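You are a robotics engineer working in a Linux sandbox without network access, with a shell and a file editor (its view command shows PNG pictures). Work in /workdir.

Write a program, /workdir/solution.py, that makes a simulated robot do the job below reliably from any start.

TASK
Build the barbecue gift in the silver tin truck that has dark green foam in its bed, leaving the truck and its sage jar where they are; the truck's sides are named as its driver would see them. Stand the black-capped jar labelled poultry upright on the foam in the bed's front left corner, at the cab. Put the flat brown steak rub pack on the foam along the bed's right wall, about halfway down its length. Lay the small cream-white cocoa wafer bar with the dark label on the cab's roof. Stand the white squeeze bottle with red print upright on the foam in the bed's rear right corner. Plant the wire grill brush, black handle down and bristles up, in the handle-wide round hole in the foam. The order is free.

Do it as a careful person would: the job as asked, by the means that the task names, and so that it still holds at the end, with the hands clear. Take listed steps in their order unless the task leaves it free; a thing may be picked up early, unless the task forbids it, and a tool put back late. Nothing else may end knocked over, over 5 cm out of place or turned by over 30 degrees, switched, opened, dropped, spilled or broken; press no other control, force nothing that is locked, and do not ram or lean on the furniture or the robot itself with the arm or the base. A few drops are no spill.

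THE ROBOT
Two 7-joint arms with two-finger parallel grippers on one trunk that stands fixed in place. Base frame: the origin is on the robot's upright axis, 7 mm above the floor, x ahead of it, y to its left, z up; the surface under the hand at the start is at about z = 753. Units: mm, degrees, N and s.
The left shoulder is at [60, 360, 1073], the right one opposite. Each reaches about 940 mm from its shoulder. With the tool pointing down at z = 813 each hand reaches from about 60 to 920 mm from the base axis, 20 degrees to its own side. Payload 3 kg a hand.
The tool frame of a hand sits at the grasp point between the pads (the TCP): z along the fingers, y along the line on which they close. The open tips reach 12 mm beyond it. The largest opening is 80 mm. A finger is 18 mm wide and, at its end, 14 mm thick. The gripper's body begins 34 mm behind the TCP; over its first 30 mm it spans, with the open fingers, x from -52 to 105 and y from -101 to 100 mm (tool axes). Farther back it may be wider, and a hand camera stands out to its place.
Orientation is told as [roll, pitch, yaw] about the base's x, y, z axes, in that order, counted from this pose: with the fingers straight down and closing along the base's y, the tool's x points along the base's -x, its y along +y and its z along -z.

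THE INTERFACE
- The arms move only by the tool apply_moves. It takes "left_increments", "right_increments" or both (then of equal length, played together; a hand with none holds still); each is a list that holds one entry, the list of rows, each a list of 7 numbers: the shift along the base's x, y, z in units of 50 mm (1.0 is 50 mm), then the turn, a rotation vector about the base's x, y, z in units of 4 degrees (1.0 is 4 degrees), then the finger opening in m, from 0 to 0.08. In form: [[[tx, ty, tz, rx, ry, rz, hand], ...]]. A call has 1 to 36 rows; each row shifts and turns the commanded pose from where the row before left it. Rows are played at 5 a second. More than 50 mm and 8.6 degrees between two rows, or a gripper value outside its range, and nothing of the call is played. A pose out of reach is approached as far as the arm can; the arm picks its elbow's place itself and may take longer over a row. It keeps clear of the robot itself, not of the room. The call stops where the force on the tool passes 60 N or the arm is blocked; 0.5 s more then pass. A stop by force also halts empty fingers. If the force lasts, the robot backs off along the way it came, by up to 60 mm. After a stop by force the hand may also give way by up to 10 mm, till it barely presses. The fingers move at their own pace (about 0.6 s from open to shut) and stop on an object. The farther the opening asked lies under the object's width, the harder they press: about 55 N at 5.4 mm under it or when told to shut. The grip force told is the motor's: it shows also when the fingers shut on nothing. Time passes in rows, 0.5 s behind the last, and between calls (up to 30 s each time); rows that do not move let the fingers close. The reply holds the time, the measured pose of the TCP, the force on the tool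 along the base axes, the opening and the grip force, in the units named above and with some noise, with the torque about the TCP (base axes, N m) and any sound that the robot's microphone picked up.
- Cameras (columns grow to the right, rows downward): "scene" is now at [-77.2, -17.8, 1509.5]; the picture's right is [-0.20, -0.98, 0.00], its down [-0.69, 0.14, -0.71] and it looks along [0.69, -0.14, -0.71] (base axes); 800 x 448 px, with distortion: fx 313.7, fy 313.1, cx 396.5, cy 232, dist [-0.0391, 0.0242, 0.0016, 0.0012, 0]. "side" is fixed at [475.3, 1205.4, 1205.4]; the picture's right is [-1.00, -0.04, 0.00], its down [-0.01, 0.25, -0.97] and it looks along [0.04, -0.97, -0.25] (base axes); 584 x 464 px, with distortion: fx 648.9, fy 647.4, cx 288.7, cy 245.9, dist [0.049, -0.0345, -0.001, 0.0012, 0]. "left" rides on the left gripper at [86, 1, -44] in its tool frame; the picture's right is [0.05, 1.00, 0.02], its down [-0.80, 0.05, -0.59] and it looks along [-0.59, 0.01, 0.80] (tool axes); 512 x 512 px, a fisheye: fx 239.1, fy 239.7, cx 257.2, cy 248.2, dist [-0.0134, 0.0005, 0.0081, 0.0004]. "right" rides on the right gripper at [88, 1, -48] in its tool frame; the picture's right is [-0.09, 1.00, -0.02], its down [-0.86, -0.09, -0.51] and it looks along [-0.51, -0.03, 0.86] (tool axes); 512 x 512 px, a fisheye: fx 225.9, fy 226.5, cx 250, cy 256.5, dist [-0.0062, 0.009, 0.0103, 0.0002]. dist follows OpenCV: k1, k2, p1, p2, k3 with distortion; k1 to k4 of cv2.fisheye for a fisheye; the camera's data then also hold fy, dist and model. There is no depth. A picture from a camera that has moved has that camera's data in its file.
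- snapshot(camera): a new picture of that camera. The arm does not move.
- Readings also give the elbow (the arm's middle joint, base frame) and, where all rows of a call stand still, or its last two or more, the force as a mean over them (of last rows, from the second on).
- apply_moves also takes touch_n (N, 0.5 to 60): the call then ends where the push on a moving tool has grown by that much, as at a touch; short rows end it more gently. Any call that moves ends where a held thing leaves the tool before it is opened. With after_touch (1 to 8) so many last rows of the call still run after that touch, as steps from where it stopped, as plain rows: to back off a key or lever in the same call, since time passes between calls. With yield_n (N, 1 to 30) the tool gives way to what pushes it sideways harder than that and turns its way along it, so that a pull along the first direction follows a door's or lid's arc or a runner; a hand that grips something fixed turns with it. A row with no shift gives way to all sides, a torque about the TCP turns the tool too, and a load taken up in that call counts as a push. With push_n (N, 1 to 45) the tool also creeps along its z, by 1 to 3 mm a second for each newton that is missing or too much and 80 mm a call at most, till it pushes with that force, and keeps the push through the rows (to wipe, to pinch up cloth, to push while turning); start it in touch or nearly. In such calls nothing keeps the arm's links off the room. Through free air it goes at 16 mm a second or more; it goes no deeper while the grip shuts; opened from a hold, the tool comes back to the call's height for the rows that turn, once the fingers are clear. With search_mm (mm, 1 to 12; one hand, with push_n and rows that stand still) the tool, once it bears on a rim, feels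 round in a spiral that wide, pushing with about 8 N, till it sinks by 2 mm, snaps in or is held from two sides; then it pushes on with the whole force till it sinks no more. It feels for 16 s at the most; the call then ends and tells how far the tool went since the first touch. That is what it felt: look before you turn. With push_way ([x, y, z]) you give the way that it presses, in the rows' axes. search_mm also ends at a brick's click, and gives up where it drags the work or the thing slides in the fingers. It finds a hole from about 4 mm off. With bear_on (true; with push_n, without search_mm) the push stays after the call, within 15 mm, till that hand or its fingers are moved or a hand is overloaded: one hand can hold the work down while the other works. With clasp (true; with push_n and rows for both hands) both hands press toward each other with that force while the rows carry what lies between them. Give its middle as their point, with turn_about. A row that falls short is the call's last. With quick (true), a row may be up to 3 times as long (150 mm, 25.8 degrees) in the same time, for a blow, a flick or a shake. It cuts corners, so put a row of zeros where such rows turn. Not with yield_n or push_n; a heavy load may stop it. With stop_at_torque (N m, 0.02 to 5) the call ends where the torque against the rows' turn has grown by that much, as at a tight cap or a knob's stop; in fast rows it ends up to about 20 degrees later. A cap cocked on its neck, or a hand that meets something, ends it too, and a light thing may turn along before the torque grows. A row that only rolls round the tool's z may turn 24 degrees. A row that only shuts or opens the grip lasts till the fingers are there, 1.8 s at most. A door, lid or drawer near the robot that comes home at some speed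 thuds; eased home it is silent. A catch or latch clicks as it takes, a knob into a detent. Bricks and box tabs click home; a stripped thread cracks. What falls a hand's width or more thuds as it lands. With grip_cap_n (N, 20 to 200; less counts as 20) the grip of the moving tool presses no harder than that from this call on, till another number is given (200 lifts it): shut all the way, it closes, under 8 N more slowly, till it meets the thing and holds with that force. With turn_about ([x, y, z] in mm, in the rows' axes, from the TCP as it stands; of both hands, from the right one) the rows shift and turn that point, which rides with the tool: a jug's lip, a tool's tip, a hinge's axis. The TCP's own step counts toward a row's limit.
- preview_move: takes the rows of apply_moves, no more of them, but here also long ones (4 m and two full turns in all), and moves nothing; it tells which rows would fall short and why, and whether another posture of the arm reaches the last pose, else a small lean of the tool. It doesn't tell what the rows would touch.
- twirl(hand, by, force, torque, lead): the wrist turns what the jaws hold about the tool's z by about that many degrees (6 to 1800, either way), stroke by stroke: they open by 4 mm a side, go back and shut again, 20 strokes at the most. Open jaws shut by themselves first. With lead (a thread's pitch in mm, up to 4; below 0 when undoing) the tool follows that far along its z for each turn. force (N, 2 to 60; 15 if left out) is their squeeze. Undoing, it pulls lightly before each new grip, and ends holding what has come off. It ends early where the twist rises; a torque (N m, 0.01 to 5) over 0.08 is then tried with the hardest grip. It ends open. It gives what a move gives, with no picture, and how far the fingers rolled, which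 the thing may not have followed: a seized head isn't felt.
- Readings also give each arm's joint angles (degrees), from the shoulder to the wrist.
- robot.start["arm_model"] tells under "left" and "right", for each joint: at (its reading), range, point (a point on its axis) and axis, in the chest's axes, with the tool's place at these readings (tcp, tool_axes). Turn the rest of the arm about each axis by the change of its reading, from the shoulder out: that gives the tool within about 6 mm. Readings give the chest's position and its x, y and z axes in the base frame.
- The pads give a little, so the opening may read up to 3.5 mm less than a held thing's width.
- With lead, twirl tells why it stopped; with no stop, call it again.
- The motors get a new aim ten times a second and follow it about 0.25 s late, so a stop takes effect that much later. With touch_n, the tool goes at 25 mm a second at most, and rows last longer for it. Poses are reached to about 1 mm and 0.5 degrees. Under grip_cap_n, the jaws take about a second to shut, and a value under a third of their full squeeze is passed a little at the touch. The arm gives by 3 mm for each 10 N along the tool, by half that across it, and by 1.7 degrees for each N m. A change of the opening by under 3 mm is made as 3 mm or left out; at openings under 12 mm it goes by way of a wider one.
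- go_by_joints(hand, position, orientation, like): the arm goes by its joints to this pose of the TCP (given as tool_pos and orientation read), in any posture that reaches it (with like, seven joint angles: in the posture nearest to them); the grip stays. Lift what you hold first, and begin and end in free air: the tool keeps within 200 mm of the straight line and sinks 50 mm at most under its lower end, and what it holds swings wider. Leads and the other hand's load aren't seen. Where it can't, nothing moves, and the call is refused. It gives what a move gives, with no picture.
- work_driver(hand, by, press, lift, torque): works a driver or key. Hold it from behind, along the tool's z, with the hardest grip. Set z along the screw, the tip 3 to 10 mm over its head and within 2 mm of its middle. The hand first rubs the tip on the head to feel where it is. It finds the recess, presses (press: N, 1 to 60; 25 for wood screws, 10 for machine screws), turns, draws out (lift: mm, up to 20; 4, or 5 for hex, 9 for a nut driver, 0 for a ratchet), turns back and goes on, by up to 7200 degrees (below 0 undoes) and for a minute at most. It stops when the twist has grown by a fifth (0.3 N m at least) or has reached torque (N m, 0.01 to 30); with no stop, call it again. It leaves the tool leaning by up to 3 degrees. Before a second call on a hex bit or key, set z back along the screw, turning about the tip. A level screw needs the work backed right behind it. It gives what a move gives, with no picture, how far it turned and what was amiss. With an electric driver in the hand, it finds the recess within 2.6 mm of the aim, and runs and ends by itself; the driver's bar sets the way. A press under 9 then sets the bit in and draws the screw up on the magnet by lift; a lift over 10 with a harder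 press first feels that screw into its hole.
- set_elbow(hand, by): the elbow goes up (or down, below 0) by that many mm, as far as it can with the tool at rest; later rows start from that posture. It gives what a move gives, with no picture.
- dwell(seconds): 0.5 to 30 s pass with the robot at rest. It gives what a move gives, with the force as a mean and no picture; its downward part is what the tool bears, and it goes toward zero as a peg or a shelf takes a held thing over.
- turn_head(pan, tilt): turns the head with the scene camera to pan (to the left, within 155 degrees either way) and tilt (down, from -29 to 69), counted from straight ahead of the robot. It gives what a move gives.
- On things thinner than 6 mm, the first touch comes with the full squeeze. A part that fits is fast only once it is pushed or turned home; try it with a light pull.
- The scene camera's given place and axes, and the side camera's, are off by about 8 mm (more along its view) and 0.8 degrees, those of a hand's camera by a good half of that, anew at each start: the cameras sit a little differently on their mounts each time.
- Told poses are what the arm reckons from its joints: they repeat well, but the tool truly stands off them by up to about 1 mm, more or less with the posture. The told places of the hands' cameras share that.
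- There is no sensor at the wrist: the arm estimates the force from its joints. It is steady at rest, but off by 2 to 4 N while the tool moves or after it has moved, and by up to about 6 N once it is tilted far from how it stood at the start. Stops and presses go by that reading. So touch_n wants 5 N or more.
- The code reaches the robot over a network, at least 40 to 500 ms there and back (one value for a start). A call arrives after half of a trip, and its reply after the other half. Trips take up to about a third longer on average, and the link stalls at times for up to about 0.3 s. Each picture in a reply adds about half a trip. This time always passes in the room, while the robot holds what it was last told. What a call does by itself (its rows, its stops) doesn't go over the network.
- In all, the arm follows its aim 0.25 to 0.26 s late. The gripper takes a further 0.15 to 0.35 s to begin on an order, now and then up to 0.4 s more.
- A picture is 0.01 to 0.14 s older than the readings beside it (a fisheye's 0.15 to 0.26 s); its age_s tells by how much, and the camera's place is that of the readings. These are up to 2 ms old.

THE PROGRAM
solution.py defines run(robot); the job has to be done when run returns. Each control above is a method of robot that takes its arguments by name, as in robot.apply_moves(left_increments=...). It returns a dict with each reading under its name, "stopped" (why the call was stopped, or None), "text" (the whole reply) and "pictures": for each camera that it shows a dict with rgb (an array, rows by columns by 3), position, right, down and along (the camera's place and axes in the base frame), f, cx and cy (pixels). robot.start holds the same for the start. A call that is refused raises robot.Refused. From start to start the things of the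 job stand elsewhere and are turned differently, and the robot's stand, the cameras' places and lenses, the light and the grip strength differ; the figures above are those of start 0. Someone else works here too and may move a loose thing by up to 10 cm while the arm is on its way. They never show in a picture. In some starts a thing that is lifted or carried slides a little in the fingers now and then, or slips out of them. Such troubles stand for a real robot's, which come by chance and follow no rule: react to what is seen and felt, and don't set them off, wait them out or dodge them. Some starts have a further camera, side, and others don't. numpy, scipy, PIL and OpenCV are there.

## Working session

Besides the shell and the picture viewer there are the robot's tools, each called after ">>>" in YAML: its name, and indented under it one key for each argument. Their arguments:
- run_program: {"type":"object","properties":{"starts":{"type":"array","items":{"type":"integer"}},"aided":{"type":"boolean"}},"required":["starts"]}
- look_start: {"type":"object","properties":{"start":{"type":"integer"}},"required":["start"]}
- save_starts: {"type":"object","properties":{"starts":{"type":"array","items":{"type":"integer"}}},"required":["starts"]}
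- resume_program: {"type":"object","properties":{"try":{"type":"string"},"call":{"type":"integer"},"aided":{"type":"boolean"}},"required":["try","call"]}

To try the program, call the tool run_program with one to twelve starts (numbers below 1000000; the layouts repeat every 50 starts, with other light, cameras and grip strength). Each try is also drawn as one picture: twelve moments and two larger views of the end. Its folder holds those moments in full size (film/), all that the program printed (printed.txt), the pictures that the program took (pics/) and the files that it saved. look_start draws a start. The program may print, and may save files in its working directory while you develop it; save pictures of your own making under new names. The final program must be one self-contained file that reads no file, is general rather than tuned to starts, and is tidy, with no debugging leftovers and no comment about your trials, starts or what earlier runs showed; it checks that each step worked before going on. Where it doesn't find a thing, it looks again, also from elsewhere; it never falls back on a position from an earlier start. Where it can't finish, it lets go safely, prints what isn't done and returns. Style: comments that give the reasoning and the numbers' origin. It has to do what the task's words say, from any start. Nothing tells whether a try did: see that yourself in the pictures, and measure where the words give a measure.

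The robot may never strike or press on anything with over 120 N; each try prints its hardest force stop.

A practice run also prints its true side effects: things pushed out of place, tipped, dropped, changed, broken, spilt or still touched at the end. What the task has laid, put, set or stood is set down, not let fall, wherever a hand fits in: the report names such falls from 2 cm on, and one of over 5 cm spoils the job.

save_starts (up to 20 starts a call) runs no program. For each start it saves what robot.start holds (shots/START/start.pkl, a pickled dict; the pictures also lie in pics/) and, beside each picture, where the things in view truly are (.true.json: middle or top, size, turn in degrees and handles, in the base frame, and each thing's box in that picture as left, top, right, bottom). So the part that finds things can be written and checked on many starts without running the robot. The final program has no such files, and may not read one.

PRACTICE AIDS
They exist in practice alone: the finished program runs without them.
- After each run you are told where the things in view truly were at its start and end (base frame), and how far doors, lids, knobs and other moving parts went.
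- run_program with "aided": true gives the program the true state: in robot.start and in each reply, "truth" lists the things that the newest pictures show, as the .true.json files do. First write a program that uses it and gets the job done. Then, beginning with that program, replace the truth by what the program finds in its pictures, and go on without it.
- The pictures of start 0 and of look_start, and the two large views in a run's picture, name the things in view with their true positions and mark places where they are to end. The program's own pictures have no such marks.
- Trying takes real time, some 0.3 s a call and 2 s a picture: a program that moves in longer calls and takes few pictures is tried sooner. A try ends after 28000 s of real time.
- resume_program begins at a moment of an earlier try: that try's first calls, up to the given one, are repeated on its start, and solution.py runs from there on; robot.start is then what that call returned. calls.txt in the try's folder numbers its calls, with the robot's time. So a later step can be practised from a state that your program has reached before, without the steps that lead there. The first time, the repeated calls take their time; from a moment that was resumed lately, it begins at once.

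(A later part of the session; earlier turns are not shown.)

```bash
cd /workdir && ls -la . src runs | head -80 && wc -l src/*.py *.py
```

```text
.:
total 140
drwxr-xr-x  8 agent agent  4096 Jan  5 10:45 .
drwxr-xr-x 22 root  root   4096 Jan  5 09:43 ..
-rw-r--r--  1 agent agent  5699 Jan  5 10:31 aided.py
-rw-r--r--  1 agent agent  2162 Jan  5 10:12 base.py
-rw-r--r--  1 agent agent   186 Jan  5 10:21 build.py
-rw-r--r--  1 agent agent  1474 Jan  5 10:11 cam.py
-rw-r--r--  1 agent agent  1327 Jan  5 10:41 data.py
-rw-r--r--  1 agent agent  1181 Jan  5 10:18 dev_truth.py
-rw-r--r--  1 agent agent   853 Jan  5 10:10 mont.py
drwxr-xr-x  2 agent agent  4096 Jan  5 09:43 pics
drwxr-xr-x 12 agent agent  4096 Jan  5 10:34 runs
drwxr-xr-x 22 agent agent  4096 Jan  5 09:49 shots
-rw-r--r--  1 agent agent   526 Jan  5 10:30 show.py
-rw-r--r--  1 agent agent 34058 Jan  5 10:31 solution.py
drwxr-xr-x  2 agent agent  4096 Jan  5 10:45 src
drwxr-xr-x  3 agent agent  4096 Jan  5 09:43 start0
-rw-r--r--  1 agent agent  1321 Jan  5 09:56 summ.py
-rw-r--r--  1 agent agent  1341 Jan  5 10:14 t1.py
-rw-r--r--  1 agent agent  1654 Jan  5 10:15 t2.py
-rw-r--r--  1 agent agent   393 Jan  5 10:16 t3.py
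-rw-r--r--  1 agent agent  1249 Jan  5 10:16 t4.py
-rw-r--r--  1 agent agent  1208 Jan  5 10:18 t5.py
-rw-r--r--  1 agent agent   708 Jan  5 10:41 t6.py
-rw-r--r--  1 agent agent   794 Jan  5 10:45 t7.py
drwxr-xr-x  2 agent agent  4096 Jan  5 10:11 v

runs:
total 48
drwxr-xr-x 12 agent agent 4096 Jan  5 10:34 .
drwxr-xr-x  8 agent agent 4096 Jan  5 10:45 ..
drwxr-xr-x  4 agent agent 4096 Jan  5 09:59 002_start0
drwxr-xr-x  4 agent agent 4096 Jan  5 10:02 003_start0
drwxr-xr-x  4 agent agent 4096 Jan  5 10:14 004_start0
drwxr-xr-x  4 agent agent 4096 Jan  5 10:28 005_start1
drwxr-xr-x  4 agent agent 4096 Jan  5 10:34 006_start0
drwxr-xr-x  4 agent agent 4096 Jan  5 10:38 006_start2
drwxr-xr-x  4 agent agent 4096 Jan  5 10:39 006_start3
drwxr-xr-x  4 agent agent 4096 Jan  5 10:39 006_start4
drwxr-xr-x  4 agent agent 4096 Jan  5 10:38 006_start5
drwxr-xr-x  4 agent agent 4096 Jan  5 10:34 006_start6

src:
total 60
drwxr-xr-x 2 agent agent  4096 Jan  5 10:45 .
drwxr-xr-x 8 agent agent  4096 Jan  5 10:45 ..
-rw-r--r-- 1 agent agent 12707 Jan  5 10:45 a_camera.py
-rw-r--r-- 1 agent agent  8000 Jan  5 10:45 b_things.py
-rw-r--r-- 1 agent agent  9025 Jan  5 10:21 c_arm.py
-rw-r--r-- 1 agent agent  8092 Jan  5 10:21 d_plan.py
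-rw-r--r-- 1 agent agent  7927 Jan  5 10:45 e_sight.py
   281 src/a_camera.py
   179 src/b_things.py
   173 src/c_arm.py
   149 src/d_plan.py
   138 src/e_sight.py
   100 aided.py
    34 base.py
     3 build.py
    24 cam.py
    24 data.py
    19 dev_truth.py
    18 mont.py
     9 show.py
   679 solution.py
    23 summ.py
    21 t1.py
    20 t2.py
     4 t3.py
    24 t4.py
    21 t5.py
    12 t6.py
    14 t7.py
  1969 total
```

```bash
cd /workdir && cat src/a_camera.py src/b_things.py
```

```text
import functools
import itertools

import cv2
import numpy as np
from scipy import ndimage, optimize
from scipy.spatial.transform import Rotation

UP = np.array([0.0, 0.0, 1.0])
TOOL_DOWN = np.diag([-1.0, 1.0, -1.0])      # the tool's axes at orientation [0, 0, 0]


# ----------------------------------------------------------------------------------------------
# Poses (4 x 4 matrices) and solids; mm and degrees throughout
# ----------------------------------------------------------------------------------------------

def turn(axis, angle):
    return Rotation.from_euler(axis, angle, degrees=True).as_matrix()


def pose(axes=np.eye(3), place=(0, 0, 0)):
    result = np.eye(4)
    result[:3, :3], result[:3, 3] = axes, place
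    return result


def nudge(six):
    """The pose made of a shift and a rotation vector."""
    return pose(Rotation.from_rotvec(six[3:], degrees=True).as_matrix(), six[:3])


def shifted(frame, by):
    return pose(frame[:3, :3], frame[:3, 3] + by)


def apply(frame, points):
    return np.asarray(points, float) @ frame[:3, :3].T + frame[:3, 3]


def inverse(frame):
    return pose(frame[:3, :3].T, -frame[:3, :3].T @ frame[:3, 3])


def unit(vectors):
    return vectors / (np.linalg.norm(vectors, axis=-1, keepdims=True) + 1e-12)


def heading(vector):
    return np.degrees(np.arctan2(vector[1], vector[0]))


def angle_between(a, b):
    return np.degrees(np.arccos(np.clip(unit(a) @ unit(b), -1, 1)))


def lattice(xs, ys, zs):
    return np.array(list(itertools.product(xs, ys, zs)), float)


def loop(points):
    """The segments of a closed line."""
    return np.stack([points, np.roll(points, -1, 0)], 1)


def leaning(towards, tilt):
    """Tool axes with the fingers tilted from straight down towards a heading.

    The camera is put on the upper side, where it is clear of the work and looks down on it.
    """
    return turn("z", towards) @ turn("y", -tilt) @ turn("z", 180) @ TOOL_DOWN


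class Box:
    def __init__(self, xs, ys, zs):
        self.low, self.high = np.array([xs, ys, zs], float).T
        self.corners = lattice(xs, ys, zs)

    def distance(self, points):
        over = np.maximum(self.low - points, points - self.high)
        return np.linalg.norm(np.maximum(over, 0), axis=-1) + np.minimum(over.max(-1), 0)

    def span(self, eye, rays):
        """Where rays enter and leave it, in multiples of their length; a miss leaves before it enters."""
        a, b = (self.low - eye) / (rays + 1e-12), (self.high - eye) / (rays + 1e-12)
        return np.minimum(a, b).max(-1), np.maximum(a, b).min(-1)

    def skin(self, pitch=14):
        points = lattice(*[np.linspace(a, b, int((b - a) / pitch) + 2) for a, b in zip(self.low, self.high)])
        return points[self.distance(points) > -0.1]


class Cylinder:
    def __init__(self, radius, zs, at=(0, 0)):
        self.radius, self.zs, self.at = radius, zs, np.array(at, float)
        self.corners = np.vstack([self.ring(z, 48) for z in zs])

    def ring(self, z, count):
        angles = np.linspace(0, 2 * np.pi, count, endpoint=False)
        return np.c_[self.at + self.radius * np.c_[np.cos(angles), np.sin(angles)], np.full(count, z)]

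    def distance(self, points):
        out = np.linalg.norm(points[..., :2] - self.at, axis=-1) - self.radius
        over = np.maximum(self.zs[0] - points[..., 2], points[..., 2] - self.zs[1])
        return np.hypot(np.maximum(out, 0), np.maximum(over, 0)) + np.minimum(np.maximum(out, over), 0)

    def span(self, eye, rays):
        offset, flat = eye[:2] - self.at, (rays[..., :2] ** 2).sum(-1) + 1e-12
        middle = -(rays[..., :2] @ offset) / flat
        square = middle ** 2 - (offset @ offset - self.radius ** 2) / flat
        half = np.sign(square) * np.sqrt(np.abs(square))
        a, b = ((z - eye[2]) / (rays[..., 2] + 1e-12) for z in self.zs)
        return np.maximum(middle - half, np.minimum(a, b)), np.minimum(middle + half, np.maximum(a, b))

    def skin(self, pitch=14):
        heights = np.linspace(*self.zs, int(np.ptp(self.zs) / pitch) + 2)
        return np.vstack([self.ring(z, int(6.3 * self.radius / pitch) + 3) for z in heights])


def hidden(solids, eye, points):
    """Which points have over 2 mm of a solid between them and the eye."""
    rays = points - eye
    result = np.zeros(points.shape[:-1], bool)
    for solid in solids:
        near, far = solid.span(eye, rays)
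        result |= (np.minimum(far, 1) - np.maximum(near, 0)) * np.linalg.norm(rays, axis=-1) > 2
    return result


# ----------------------------------------------------------------------------------------------
# Cameras
# ----------------------------------------------------------------------------------------------

def sample(image, pixels, how=cv2.INTER_LINEAR):
    """The image's values at a two-dimensional array of pixels; zero outside."""
    return cv2.remap(image, pixels.astype(np.float32), None, how)


class View:
    """A picture of a hand's fisheye camera, with the tool's pose when it was taken."""

    def __init__(self, picture, tool, opening, mount):
        self.rgb, self.tool, self.opening, self.mount = picture["rgb"], tool, opening, mount
        axes = Rotation.from_matrix(np.array([picture[k] for k in ("right", "down", "along")]).T)
        self.told = pose(axes.as_matrix(), picture["position"])
        self.focal = np.array([picture["f"], picture["fy"]])
        self.centre = np.array([picture["cx"], picture["cy"]])
        self.angles = np.linspace(0, 1.5, 400)
        self.radii = self.angles * np.polyval([*picture["dist"][::-1], 1], self.angles ** 2)

    @property
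    def camera(self):
        return self.told @ self.mount.error

    @property
    def eye(self):
        return self.camera[:3, 3]

    def project(self, points):
        local = apply(inverse(self.camera), points)
        off_axis = np.hypot(local[..., 0], local[..., 1]) + 1e-9
        radius = np.interp(np.arctan2(off_axis, local[..., 2]), self.angles, self.radii)
        return local[..., :2] * (radius / off_axis)[..., None] * self.focal + self.centre

    def local_rays(self, pixels):
        flat = (np.asarray(pixels, float) - self.centre) / self.focal
        angle = np.interp(np.linalg.norm(flat, axis=-1), self.radii, self.angles)[..., None]
        return np.concatenate([unit(flat) * np.sin(angle), np.cos(angle)], -1)

    def open_sight(self):
        """1 where a pixel shows the room; 0 outside the lens's circle and on the hand itself."""
        height, width = self.rgb.shape[:2]
        pixels = np.stack(np.meshgrid(np.arange(0.5, width, 2), np.arange(0.5, height, 2)), -1)
        camera = inverse(self.tool) @ self.camera
        hand = [Box((-20, 20), (-110, 110), (-110, -33))]
        for side in (-1, 1):
            for ys, zs in (((-1.5, 15.5), (-11, 13)), ((6, 22), (-17, -7)), ((8, 28), (-36, -15))):
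                hand.append(Box((-11, 11), sorted(side * (self.opening / 2 + y) for y in ys), zs))
        own = hidden(hand, camera[:3, 3], apply(camera, 300 * self.local_rays(pixels)))
        radius = np.linalg.norm(pixels - self.centre, axis=-1)
        circle = np.percentile(radius[cv2.blur(self.rgb, (5, 5))[::2, ::2, 1] > 40], 99.7)
        return cv2.resize((~own & (radius < circle - 6)).astype(np.float32), (width, height))

    def white(self):
        """The table's colour: it fills most of the brighter part of every picture."""
        pixels = cv2.blur(self.rgb, (3, 3))[self.open_sight > 0.5][::7].astype(np.float32)
        light = pixels[pixels.sum(1) >= np.percentile(pixels.sum(1), 45)]
        unclipped = light[light.max(1) < 248]
        return np.median(unclipped if len(unclipped) > 300 else light, 0)

    def shades(self):
        """The picture for finding edges. The root evens out the contrast of dark and light ones."""
        return np.sqrt(cv2.GaussianBlur(self.rgb / self.white, (0, 0), 0.7) + 0.03)

    def kinds(self):
        """Masks of the kinds of surface that tell the things apart.

        Brightness counts against the table nearby and hue as log ratios against its white, so that
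        neither the light nor a camera's cast matters. The table's hue stays within about 0.15.
        """
        colour = cv2.GaussianBlur(self.rgb / self.white, (0, 0), 1.0)
        grey = colour.mean(2)
        nearby = cv2.morphologyEx(cv2.blur(grey, (7, 7)), cv2.MORPH_CLOSE, np.ones((81, 81)))
        light = grey / np.clip(cv2.blur(nearby, (31, 31)), 0.7, None)
        red, green, blue = np.moveaxis(np.log(colour + 0.05), 2, 0)
        warm, yellow = red - green, green - blue
        tint = np.hypot(warm, yellow)
        grain = cv2.blur(np.abs(grey - cv2.GaussianBlur(grey, (0, 0), 2.5)), (7, 7))
        masks = {
            "table": (light > 0.62) & (tint < 0.2),
            "dark": (light < 0.48) & (tint < 0.3),
            "tin": (light < 0.8) & (tint < 0.2),
            "teal": (light < 0.66) & (warm < -0.17) & (np.abs(yellow) < 0.22),
            "brown": (light < 0.95) & (warm > 0.07) & (yellow > np.maximum(0.1, 0.4 * warm)),
            "wiry": (grain > 0.025) & (tint < 0.2),
            "gaudy": tint > 0.3,
        }
        return {name: mask * self.open_sight for name, mask in masks.items()}

    def edge_ways(self):
        """For each of 8 directions, where a sharp edge across it lies within 2 pixels."""
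        grey = cv2.GaussianBlur(self.shades.mean(2), (0, 0), 1.0)
        dx, dy = cv2.Sobel(grey, -1, 1, 0) / 8, cv2.Sobel(grey, -1, 0, 1) / 8
        slope, way = np.hypot(dx, dy), np.arctan2(dy, dx)
        sharp = (slope > 0.005) & (slope > 1.25 * cv2.blur(slope, (9, 9)))      # shadows are soft
        return np.array([cv2.dilate((sharp & (np.abs(np.cos(way - k * np.pi / 8)) > 0.96)).astype(np.uint8),
                                    np.ones((3, 3))) for k in range(8)])

    def features(self):
        grey = (255 * (cv2.cvtColor(self.rgb, cv2.COLOR_RGB2GRAY) / 255) ** 0.7).astype(np.uint8)
        keys, descriptors = cv2.SIFT_create(contrastThreshold=0.015).detectAndCompute(grey, None)
        # OpenCV's SIFT doubles the picture first, which shifts its points by a quarter pixel.
        return self.local_rays(np.array([key.pt for key in keys]) - 0.25), descriptors


class Mount:
    """How a hand's camera truly sits, as a correction to its told pose."""

    def __init__(self):
        self.error = np.eye(4)

    def calibrate(self, views):
        """Finds the correction under which the rays to the same spot from two pictures meet."""
        pairs = []
        for (i, a), (j, b) in itertools.combinations(enumerate(views), 2):
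            if np.linalg.norm(a.eye - b.eye) > 30:
                pairs += [(i, j, a.features[0][best.queryIdx], b.features[0][best.trainIdx])
                          for best, second in cv2.BFMatcher().knnMatch(a.features[1], b.features[1], k=2)
                          if best.distance < 0.8 * second.distance]
        first, second, ray_a, ray_b = (np.array(column) for column in zip(*pairs))
        told = np.array([view.told for view in views])

        def misses(unknowns):
            sixes = unknowns.reshape(-1, 6)
            cameras = told @ np.array([nudge(sixes[0] + own) for own in sixes[1:]])
            a = np.einsum("nij,nj->ni", cameras[first, :3, :3], ray_a)
            b = np.einsum("nij,nj->ni", cameras[second, :3, :3], ray_b)
            base = cameras[second, :3, 3] - cameras[first, :3, 3]
            normal = np.cross(a, b)
            size = (normal ** 2).sum(1) + 1e-12
            far = np.array([(np.cross(base, ray) * normal).sum(1) / size for ray in (b, a)])
            slant = np.hypot(*[np.linalg.norm(np.cross(base, ray), axis=1) for ray in (a, b)])
            return (base * normal).sum(1) / slant * views[0].focal[0], far.min(0) > 110

        # The mount is off by some 5 mm and half a degree, each told pose by a tenth of that.
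        spread = np.r_[[5, 5, 7, 0.5, 0.5, 0.5], np.tile(POSE_SPREAD, len(views))]
        unknowns = np.zeros(len(spread))
        for gate in (10, 3, 1.2):       # pixels
            miss, beyond_hand = misses(unknowns)
            keep = beyond_hand & (np.abs(miss) < gate)
            unknowns = optimize.least_squares(
                lambda x: np.r_[np.arctan(misses(x)[0][keep] * 2 / gate) * gate / 2, 0.5 * x / spread],
                unknowns, x_scale=spread, max_nfev=8).x
        self.error = nudge(unknowns[:6])
        self.info=(keep.sum(), np.std(misses(unknowns)[0][keep]).round(2), unknowns[:6].round(2))
POSE_SPREAD=np.array([0.4,0.4,0.4,0.05,0.05,0.05])
from a_camera import *
# ----------------------------------------------------------------------------------------------
# The things. Each has its own frame: z up as it is to stand, the origin in the middle of its foot.
# All sizes are measured on the things themselves.
# ----------------------------------------------------------------------------------------------

FOAM, RIM, ROOF = 48, 70, 121       # the truck's levels over the table


def grips(height, tilts, short=0.0):
    """Tool poses in a thing's frame: closing along its y, `short` before its axis."""
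    return [pose(leaning(0, tilt), (-short, 0, height)) for tilt in tilts]


def lying(half_thickness):
    """The pose of a thing that has fallen on its +x side."""
    return pose(turn("y", 90), (0, 0, half_thickness))


class Thing:
    name = ""
    solids = []             # its shape, for keeping clear of it
    outlined = 1            # so many of the solids have the very outline that pictures show
    is_round = False
    is_dark = True          # darker than the table, so its outline is known to be light outside
    middle = (0, 0, 0)
    rests = [pose()]        # the ways in which it may rest on the table
    marks = {}              # kind of surface: points where it shows; "free": points just outside it
    width = 0               # between the fingers
    squeeze = 200           # the grip's cap, in N
    grips = []              # the best first
    goal = pose()           # in the truck's frame

    def __init__(self, where=None):
        self.pose = where

    @property
    def place(self):
        return apply(self.pose, self.middle)

    def distance(self, points):
        local = apply(inverse(self.pose), points)
        return np.min([solid.distance(local) for solid in self.solids], 0)

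    def hides(self, eye, points):
        return hidden(self.solids[:self.outlined], *(apply(inverse(self.pose), p) for p in (eye, points)))

    def skin(self):
        return np.vstack([solid.skin() for solid in self.solids])

    def spins(self):
        """The turns about its own z under which its shape is the same."""
        return [pose(turn("z", angle)) for angle in range(0, 360, 15 if self.is_round else 180)]

    def outline(self, eye):
        """Points on its outline as seen from the eye, and the outline's direction there."""
        solids = self.solids[:self.outlined]
        parts = []
        for solid in solids:
            ahead = unit(solid.corners.mean(0) - eye)
            across = unit(np.cross(ahead, [0.6, 0.7, 0.1]))
            flat = (solid.corners - eye) @ np.array([across, np.cross(ahead, across), ahead]).T
            hull = cv2.convexHull((1000 * flat[:, :2] / flat[:, 2:]).astype(np.float32), returnPoints=False)
            dots = dotted(loop(solid.corners[hull[:, 0]]))
            parts.append(dots[~hidden([s for s in solids if s is not solid], eye, dots[:, 0])])
        return np.vstack(parts)


def dotted(segments, pitch=2.5):
    """Pairs of a point and a direction along segments."""
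    dots = []
    for start, end in np.asarray(segments, float):
        count = max(1, round(np.linalg.norm(end - start) / pitch))
        dots += [(start + (k + 0.5) / count * (end - start), unit(end - start)) for k in range(count)]
    return np.array(dots)


def rectangle(xs, ys, z):
    return loop(lattice(xs, ys, [z])[[0, 1, 3, 2]])


class Truck(Thing):
    """The origin is under the round hole; x points to the cab and y to the driver's left."""
    name = "truck"
    solids = [Box((-112, 165), (-100, 48), (0, FOAM - 1)),                          # chassis and foam
              Box((62, 112), (-82, 30), (0, ROOF)), Box((112, 165), (-80, 28), (0, 90)),    # cab, hood
              Box((-110, 62), (-94, -82), (0, RIM)), Box((-110, -108), (-82, 30), (0, RIM)),
              Box((-110, 62), (26, 48), (0, 80)),                                   # left wall with tufts
              Cylinder(22, (FOAM, 147), (-83, 2))]                                  # the sage jar
    outlined = len(solids)
    is_dark = False
    marks = {"dark": np.vstack([lattice((-95, -50, 0, 50), (-70, -40, -10), [FOAM + 8]), [[-83, 2, 136]] * 3]),
             "tin": np.vstack([lattice((72, 102), (-70, -26, 18), [112]), lattice([140], (-50, 0), [56])]),
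             "free": np.vstack([lattice([-130], (-70, -26, 18), [56]), lattice((-90, -20, 50), [-115], [56]),
                                lattice((-90, -30), [-80], [112]), lattice([87], (-105, 55), [112])])}
    lines = {
        "roof rear": [[(62.5, -78, ROOF), (62.5, 26, ROOF)]], "roof front": [[(112, -78, ROOF), (112, 26, ROOF)]],
        "roof left": [[(66, 30, ROOF), (108, 30, ROOF)]], "roof right": [[(66, -82, ROOF), (108, -82, ROOF)]],
        "right in": [[(-104, -82, RIM), (56, -82, RIM)]], "right out": [[(-104, -93, RIM + 4), (56, -93, RIM + 4)]],
        "tail": [[(-108, -78, RIM), (-108, 20, RIM)]],
        "slot a": [[(-17, -40, FOAM), (20, -40, FOAM)]], "slot b": [[(-17, -48, FOAM), (20, -48, FOAM)]],
        "slot c": [[(-19.5, -46.5, FOAM), (-19.5, -41.5, FOAM)]], "slot d": [[(22.5, -46.5, FOAM), (22.5, -41.5, FOAM)]],
        "slot e": [[(-28, 0, FOAM), (-28, 16, FOAM)]],
        "hole": loop(Cylinder(12.7, (0, 0)).ring(FOAM, 32))}

    def outline(self, eye):
        dots = dotted(np.vstack(list(self.lines.values())))
        return dots[~hidden(self.solids, eye, dots[:, 0] + UP)]


class Bar(Thing):
    name = "cocoa wafer bar"
    solids = [Box((-34, 34), (-12, 12), (2, 12)), Box((-42.5, 42.5), (-14, 14), (6, 7))]
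    outlined = 2
    is_dark = False
    middle = (0, 0, 6)
    marks = {"teal": lattice((-28, -20, 0, 20, 28), (-4, 4), [12]),
             "free": np.vstack([lattice((-30, 0, 30), (-20, 20), [12]), lattice((-48, 48), (-6, 6), [12])])}
    width = 28
    squeeze = 20
    grips = grips(16, (15, 25, 35))
    goal = pose(turn("z", -90), (88, -28, ROOF))


class Pack(Thing):
    name = "steak rub pack"
    solids = [Box((-6, 6), (-20, 20), (0, 85)), Box((-1.5, 1.5), (-20, 20), (80, 96))]
    outlined = 2
    middle = (0, 0, 48)
    rests = [pose(), lying(6)]
    marks = {"brown": np.vstack([lattice([0], (-14, 0, 14), (44, 60, 76, 88)), lattice([0], (-17, 17), [20])]),
             "free": np.vstack([lattice((-15, 15), (-12, 12), [76]), lattice([0], (-28, 28), (20, 76)),
                                lattice([0], (-10, 10), [108])])}
    width = 40
    squeeze = 20
    grips = grips(77, (25, 32, 40, 15)) + grips(72, (75, 85), 10)
    goal = pose(turn("z", -90), (-12, -69, FOAM))


class Jar(Thing):
    name = "poultry jar"
    solids = [Cylinder(22, (79, 98)), Cylinder(21, (1, 74))]
    outlined = 2
    is_round = True
    middle = (0, 0, 50)
    rests = [pose(), lying(21.5)]
    marks = {"dark": np.vstack([Cylinder(15, (0, 0)).ring(88, 8), [[0, 0, 88], [0, 0, 12]]]),
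             "free": np.vstack([Cylinder(32, (0, 0)).ring(88, 8), Cylinder(34, (0, 0)).ring(44, 4), [[0, 0, 120]]])}
    width = 44
    grips = grips(88, (20, 30)) + grips(96, (20, 30, 40)) + grips(89, (70, 80))
    goal = pose(place=(38, 2, 43))


class Bottle(Thing):
    name = "squeeze bottle"
    solids = [Cylinder(26.5, (2, 153)), Cylinder(19, (158, 180)), Cylinder(4.5, (180, 216))]
    outlined = 3
    is_round = True
    is_dark = False
    middle = (0, 0, 80)
    rests = [pose(), lying(26.5)]
    width = 53
    squeeze = 30
    grips = grips(140, (63, 68, 75, 85), 2)
    goal = pose(place=(-77.8, -51.5, 45))


class Brush(Thing):
    name = "grill brush"
    solids = [Cylinder(12.7, (0, 160)), Box((-3, 3), (-28, 28), (160, 260)), Box((-12, 12), (-80, 80), (260, 350))]
    is_round = True
    middle = (0, 0, 80)
    rests = [lying(13)]
    marks = {"dark": lattice([0], (-5, 5), np.linspace(8, 152, 7)),
             "wiry": lattice([0], (-10, 10), (305, 325)),
             "free": np.vstack([lattice([0], (-22, 22), (20, 80, 140, 185)), lattice([0], (-5, 5), [-12])])}
    width = 25
    grips = grips(149, (73, 78), 3.5)
    goal = pose(place=(0, 0, 17))
```

```bash
cd /workdir && cat src/c_arm.py src/d_plan.py
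```

```text
from b_things import *
# ----------------------------------------------------------------------------------------------
# Kinematics
# ----------------------------------------------------------------------------------------------

class Chain:
    """One arm's joints, from robot.start["arm_model"]. Works on many postures at once."""

    def __init__(self, start, side):
        model = start["arm_model"][side]
        chest = pose(np.array(start["chest axes"]).T, start["chest position"])
        self.home = np.array(model["at"])
        self.low, self.high = np.array(model["range"]).T
        self.points = apply(chest, model["point"])
        self.axes = unit(np.array(model["axis"]) @ chest[:3, :3].T)
        self.tool = chest @ pose(np.array(model["tool_axes"]).T, model["tcp"])
        self.shoulder = self.points[1]
        self.sign = np.sign(self.axes[0, 2])        # the two arms count as mirror images

    def forward(self, postures):
        """The tool's pose, and a point and the direction of each joint's axis."""
        count = len(postures)
        frame = np.tile(np.eye(4), (count, 1, 1))
        points, axes = np.empty((count, 7, 3)), np.empty((count, 7, 3))
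        for k, (point, axis) in enumerate(zip(self.points, self.axes)):
            points[:, k] = frame[:, :3, :3] @ point + frame[:, :3, 3]
            axes[:, k] = frame[:, :3, :3] @ axis
            angle = np.radians(postures[:, k] - self.home[k])[:, None, None]
            cross = np.cross(np.eye(3), axis)
            step = np.tile(np.eye(4), (count, 1, 1))
            step[:, :3, :3] += np.sin(angle) * cross + (1 - np.cos(angle)) * (cross @ cross)
            step[:, :3, 3] = point - step[:, :3, :3] @ point
            frame = frame @ step
        return frame @ self.tool, points, axes

    def solve(self, goals, seeds, rounds=60, margin=4.0):
        """Damped least squares from each seed. Gives the postures and which of them arrived."""
        postures = np.array(seeds, float)
        for _ in range(rounds):
            tool, points, axes = self.forward(postures)
            # 200 mm, the hand's length, weighs as much as one radian.
            shift = (goals[..., :3, 3] - tool[:, :3, 3]) / 200
            twist = Rotation.from_matrix(goals[..., :3, :3] @ tool[:, :3, :3].transpose(0, 2, 1))
            error = np.hstack([shift, twist.as_rotvec()])
            size = np.linalg.norm(error, axis=1)
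            if size.max() < 1e-3:
                break
            error *= np.minimum(1, 0.5 / (size + 1e-9))[:, None]
            effect = np.concatenate([np.cross(axes, tool[:, None, :3, 3] - points) / 200, axes], 2)
            for _ in range(2):      # the second pass leaves out the joints that are at a limit
                normal = effect.transpose(0, 2, 1) @ effect + 0.003 * np.eye(6)
                step = np.degrees((effect @ np.linalg.solve(normal, error[..., None]))[..., 0])
                free = (postures + step > self.low + margin) & (postures + step < self.high - margin)
                effect = effect * free[..., None]
            postures = np.clip(postures + step, self.low + margin, self.high - margin)
        return postures, size < 4e-3

    def seeds(self, goal):
        """Postures to search from: the elbow up or to either side, the wrist every way round."""
        bearing = self.sign * heading(goal[:3, 3] - self.shoulder)
        seeds = np.array([[bearing + swing, 35, -swing, 115, wrist, 25, -45]
                          for swing in (-45, 0, 45) for wrist in (-130, -65, 0, 65, 130)], float)
        rest = self.forward(seeds)[0][:, :3, :3].transpose(0, 2, 1) @ goal[:3, :3]
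        roll = np.degrees(np.arctan2(rest[:, 1, 0] - rest[:, 0, 1], rest[:, 0, 0] + rest[:, 1, 1]))
        seeds[:, 6] = np.clip(-45 + self.sign * roll, self.low[6] + 5, self.high[6] - 5)
        return seeds

    def strain(self, postures):
        """A cost that grows near a joint's limit, with a straight arm and with a sunken elbow."""
        slack = np.minimum(postures - self.low, self.high - postures)
        slack[:, 3] = np.minimum(slack[:, 3] + 10, postures[:, 3] - 30)     # straight at 27 degrees
        hinge = self.forward(postures)[2][:, 3]
        return (np.maximum(0, 1 - slack / 30) ** 2).sum(1) * 8 + 1.5 * hinge[:, 2] ** 2

    def balls(self, postures):
        """Spheres round the upper arm, the forearm and the wrist, whose motor stands out sideways."""
        _, points, axes = self.forward(postures)
        shoulder, elbow, wrist = points[:, 1], points[:, 3], points[:, 5]
        centres = [shoulder + k * (elbow - shoulder) for k in (0.6, 1.0)]
        centres += [elbow + k * (wrist - elbow) for k in (0.25, 0.5, 0.75, 1.0)]
        centres += [wrist - 70 * axes[:, 5], wrist - 70 * axes[:, 5] + 0.25 * (elbow - wrist)]
        return np.stack(centres, 1), np.array([90, 110, 90, 80, 70, 60, 62, 55])


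def hand_balls(opening):
    """Points and spheres on the hand, in the tool's frame.

    The fingers and the body's span are as specified; the body's taper, the box on its back and
    the camera on its stalk are measured in a picture of the hand.
    """
    gap = opening / 2
    balls = [(x, side * (gap + out), z, 0) for side in (-1, 1) for x in (-9, 9)
             for out, z in ((0, 12), (14, 12), (14, -8), (26, -24))]
    outline = [(0, -34)] + [(side * x, z) for side in (-1, 1)
                            for x, z in ((17, -35), (20, -47), (22, -63), (24, -85), (25, -108))]
    balls += [(x, y, z, 0) for x, z in outline for y in np.linspace(-101, 101, 15)]
    balls += [(0, y, z, 0) for y in (-101, 101) for z in (-55, -80, -105)]
    balls += [(x, y, z, 0) for x in (-52, -35) for y in (-18, 0, 18) for z in (-45, -64, -83)]
    balls += [(92, 0, -66, 25), (65, 0, -82, 10), (42, 0, -92, 10), (0, 60, -130, 35), (0, -75, -122, 25)]
    balls += [(0, 0, z, 50) for z in (-140, -175, -210, -245)]
    balls = np.array(balls, float)
    return balls[:, :3], balls[:, 3]


def carried(tools, points):
    """Points of the tool's frame at each of several tool poses."""
    return points @ tools[:, :3, :3].transpose(0, 2, 1) + tools[:, None, :3, 3]


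# ----------------------------------------------------------------------------------------------
# Driving an arm
# ----------------------------------------------------------------------------------------------

class Setback(Exception):
    """A step did not work out; the caller looks again and tries anew."""


class Arm:
    def __init__(self, robot, side, readings):
        self.robot, self.side, self.readings = robot, side, readings
        self.chain = Chain(robot.start, side)
        self.mount = Mount()
        self.asked_opening = 80.0
        self.held = None        # the thing in the fingers ...
        self.hold = None        # ... and its pose in the tool's frame

    def reading(self, name):
        return np.array(self.readings[f"{self.side}_{name}"], float)

    @property
    def tool(self):
        return pose(turn("xyz", self.reading("orientation")) @ TOOL_DOWN, self.reading("tool_pos"))

    @property
    def posture(self):
        return self.reading("joint angles")

    def call(self, control, **arguments):
        reply = getattr(self.robot, control)(**arguments)
        self.readings.update(reply)
        return reply["stopped"]

    def play(self, rows, **options):
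        """Plays rows of a shift in mm and a rotation vector in degrees; tells why it stopped."""
        rows = [[*map(float, np.divide(row, [50, 50, 50, 4, 4, 4])), self.asked_opening / 1000] for row in rows]
        for k in range(0, len(rows), 36):
            stopped = self.call("apply_moves", **{self.side + "_increments": [rows[k:k + 36]]}, **options)
            if stopped:
                return stopped
        return None

    def slide(self, goal, pace=20.0, **options):
        """A straight move, at `pace` mm a row."""
        shift = goal[:3, 3] - self.tool[:3, 3]
        twist = Rotation.from_matrix(goal[:3, :3] @ self.tool[:3, :3].T).as_rotvec(degrees=True)
        count = int(max(np.linalg.norm(shift) / pace, np.linalg.norm(twist) / 5)) + 1
        return self.play([np.r_[shift, twist] / count] * count, **options)

    def fingers(self, opening, **options):
        self.asked_opening = float(opening)
        self.play(np.zeros((3, 6)), **options)

    def swing(self, posture, goal=None):
        """A move by the joints."""
        goal = self.chain.forward(posture[None])[0][0] if goal is None else goal
        angles = Rotation.from_matrix(goal[:3, :3] @ TOOL_DOWN).as_euler("xyz", degrees=True)
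        return self.call("go_by_joints", hand=self.side, position=goal[:3, 3].tolist(),
                         orientation=angles.tolist(), like=posture.tolist())

    def look(self):
        self.call("dwell", seconds=0.5)     # a fisheye's picture is up to 0.26 s older than its pose
        picture = self.robot.snapshot(camera=self.side)["pictures"][self.side]
        return View(picture, self.tool, float(self.reading("opening")), self.mount)
from c_arm import *
# ----------------------------------------------------------------------------------------------
# Planning
# ----------------------------------------------------------------------------------------------

class Station:
    """A tool pose at which a thing is taken or let go, with the ways in and out."""

    def __init__(self, tool, clear, above):
        self.tool = tool
        self.clear = clear      # where the empty hand comes from or goes to
        self.above = above      # where the loaded hand comes from or goes to
        self.cost = 0.0
        self.postures = None    # at tool, clear and above


class Planner:
    """Knows what stands where, and finds grips, postures and paths that keep clear of it."""

    def __init__(self, arms, things, table):
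        self.arms, self.things, self.table = arms, things, table
        self.clutter = None

    def gaps(self, points, without=None):
        """The distance from points to the nearest thing other than `without`."""
        gaps = [thing.distance(points) for thing in self.things if thing.pose is not None and thing is not without]
        if self.clutter is None:        # nothing seen yet: keep above the bottle, the tallest thing
            return points[..., 2] - self.table - 220
        return np.min(gaps + [self.clutter.distance(points)], 0)

    def hand_gap(self, tools, opening, without=None):
        points, radii = hand_balls(opening)
        points = carried(tools, points)
        over_table = points[..., 2] - self.table
        over_table[:, :16] += 20        # only the fingers may come down to the table
        return (np.minimum(self.gaps(points, without), over_table) - radii).min(1)

    def arm_gap(self, arm, postures):
        """How far the arm's links keep from the things, the table and the rest of the robot."""
        centres, radii = arm.chain.balls(postures)
        gap = (np.minimum(self.gaps(centres, arm.held), centres[..., 2] - self.table) - radii).min(1)
        # The hand as three spheres, against the other arm and both arms' columns (90 mm in radius).
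        hand, hand_radii = np.array([[30, 0, -60], [0, 0, -120], [0, 0, -220]]), [95, 100, 70]
        centres = np.hstack([centres[:, 4:], carried(arm.chain.forward(postures)[0], hand)])
        radii = np.r_[radii[4:], hand_radii]
        for other in self.arms:
            column = Cylinder(80, (0, other.chain.shoulder[2] + 60), other.chain.shoulder[:2])
            gap = np.minimum(gap, (column.distance(centres) - radii).min(1) + 20)
            if other is not arm:
                theirs, sizes = other.chain.balls(other.posture[None])
                theirs, sizes = np.vstack([theirs[0], apply(other.tool, hand)]), np.r_[sizes, hand_radii]
                apart = np.linalg.norm(centres[:, :, None] - theirs, axis=-1) - sizes
                gap = np.minimum(gap, (apart.min(2) - radii).min(1))
        return gap

    def whole_gap(self, arm, postures):
        tools = arm.chain.forward(postures)[0]
        gap = np.minimum(self.arm_gap(arm, postures), self.hand_gap(tools, arm.reading("opening"), arm.held))
        if arm.held:
            points = carried(tools, apply(arm.hold, arm.held.skin()))
            gap = np.minimum(gap, np.minimum(self.gaps(points, arm.held), points[..., 2] - self.table).min(1))
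        return gap

    def postures_at(self, arm, tool):
        """The clear postures for a tool pose, the easiest to get to first."""
        postures, arrived = arm.chain.solve(tool, np.vstack([arm.posture, arm.chain.seeds(tool)]))
        postures = postures[arrived & (self.arm_gap(arm, postures) > 15)]
        cost = arm.chain.strain(postures) + np.abs(postures - arm.posture).sum(1) / 200
        return postures[np.argsort(cost)]

    def path(self, arm, target):
        """Postures that lead to the target: the joints' straight line, raised till it is clear."""
        start = arm.posture
        # Knots this close leave go_by_joints no room to stray from the line that is checked here.
        count = int((np.abs(target - start) / [45, 35, 45, 45, 60, 50, 100]).max()) + 1
        ends = self.whole_gap(arm, np.array([start, target]))
        for rise in (0, 40, 80, 130, 190, 260):
            shares = np.linspace(0, 1, count + 1 + (rise > 0))
            knots = start + shares[:, None] * (target - start)
            if rise:
                tools = arm.chain.forward(knots)[0]
                level = tools[[0, -1], 2, 3].min() + rise
                tools[:, 2, 3] = np.maximum(tools[:, 2, 3], level)
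                knots = np.vstack([start, arm.chain.solve(tools, knots, 30)[0], target])
                knots = knots[np.r_[np.abs(np.diff(knots, axis=0)).max(1) > 1, True]]
                knots[0] = start
            fine = np.vstack([np.linspace(a, b, 12) for a, b in zip(knots, knots[1:])] + [target])
            places = arm.chain.forward(fine)[0][:, :3, 3]
            # 25 mm of room on the way; near an end that has less, no less than that end has.
            need = np.min([np.full(len(fine), 25.0)] + [
                gap - 4 + 0.15 * np.linalg.norm(places - place, axis=1)
                for gap, place in zip(ends, places[[0, -1]])], 0)
            if (self.whole_gap(arm, fine) >= need).all():
                return knots[1:] if len(knots) > 1 else target[None]
        return None

    def stations(self, arm, thing, where, grip, opening, rise):
        """Every way for this arm to hold the thing at the pose `where` with this grip."""
        found = []
        for spin in thing.spins():
            tool = where @ spin @ grip
            if tool[2, 2] > 0.1:
                continue
            above = shifted(tool, rise * UP)
            best = None
            for way in (-tool[:3, 2], unit(0.5 * where[:3, 2] - tool[:3, 2])):
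                steps = [shifted(tool, k * way) for k in (0, 8, 20, 40, 60)]
                steps += [shifted(tool, k * rise * UP) for k in (0.3, 0.6, 1)]
                gap = self.hand_gap(np.array(steps), opening, thing).min()
                if best is None or gap > best[0] + 1:
                    best = gap, steps[4]
            if best[0] > 0.8:
                found.append((tool, best[1], above, 3.0 * max(0, 1 - best[0] / 18) ** 2))
        if not found:
            return []
        seeds = [arm.chain.seeds(entry[0]) for entry in found]
        owner = np.repeat(np.arange(len(found)), len(seeds[0]))
        postures = np.vstack(seeds)[:, None].repeat(3, 1)
        cost = np.array([entry[3] for entry in found])[owner]
        for k in range(3):
            goals = np.array([entry[k] for entry in found])[owner]
            postures[:, k], good = arm.chain.solve(goals, postures[:, 0], margin=6 if k else 10)
            good &= (self.arm_gap(arm, postures[:, k]) > 12) & (postures[:, k, 3] > 34)
            cost += arm.chain.strain(postures[:, k]) / 3
            owner, postures, cost = owner[good], postures[good], cost[good]
            if not len(owner):
                return []
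        stations = []
        for k in np.argsort(cost)[:60]:
            stations.append(Station(*found[owner[k]][:3]))
            stations[-1].cost, stations[-1].postures = cost[k], postures[k]
        return stations

    def transfer(self, arm, thing, source, goal):
        """The cheapest pair of stations to bring the thing from one pose to another, or None."""
        best = None
        for rank, grip in enumerate(thing.grips):
            if best and best[0] < 0.4 * rank + 1:
                break
            takes = self.stations(arm, thing, source, grip, min(80, thing.width + 36), 45)
            if not takes:
                continue
            rise = max(30, self.table + 100 - goal[2, 3])
            for take, give in itertools.product(takes, self.stations(arm, thing, goal, grip, thing.width + 14, rise)):
                cost = 0.4 * rank + take.cost + 1.5 * give.cost
                cost += np.abs(take.postures[2] - give.postures[2]).sum() / 300
                if best is None or cost < best[0]:
                    best = cost, take, give
        return best
```

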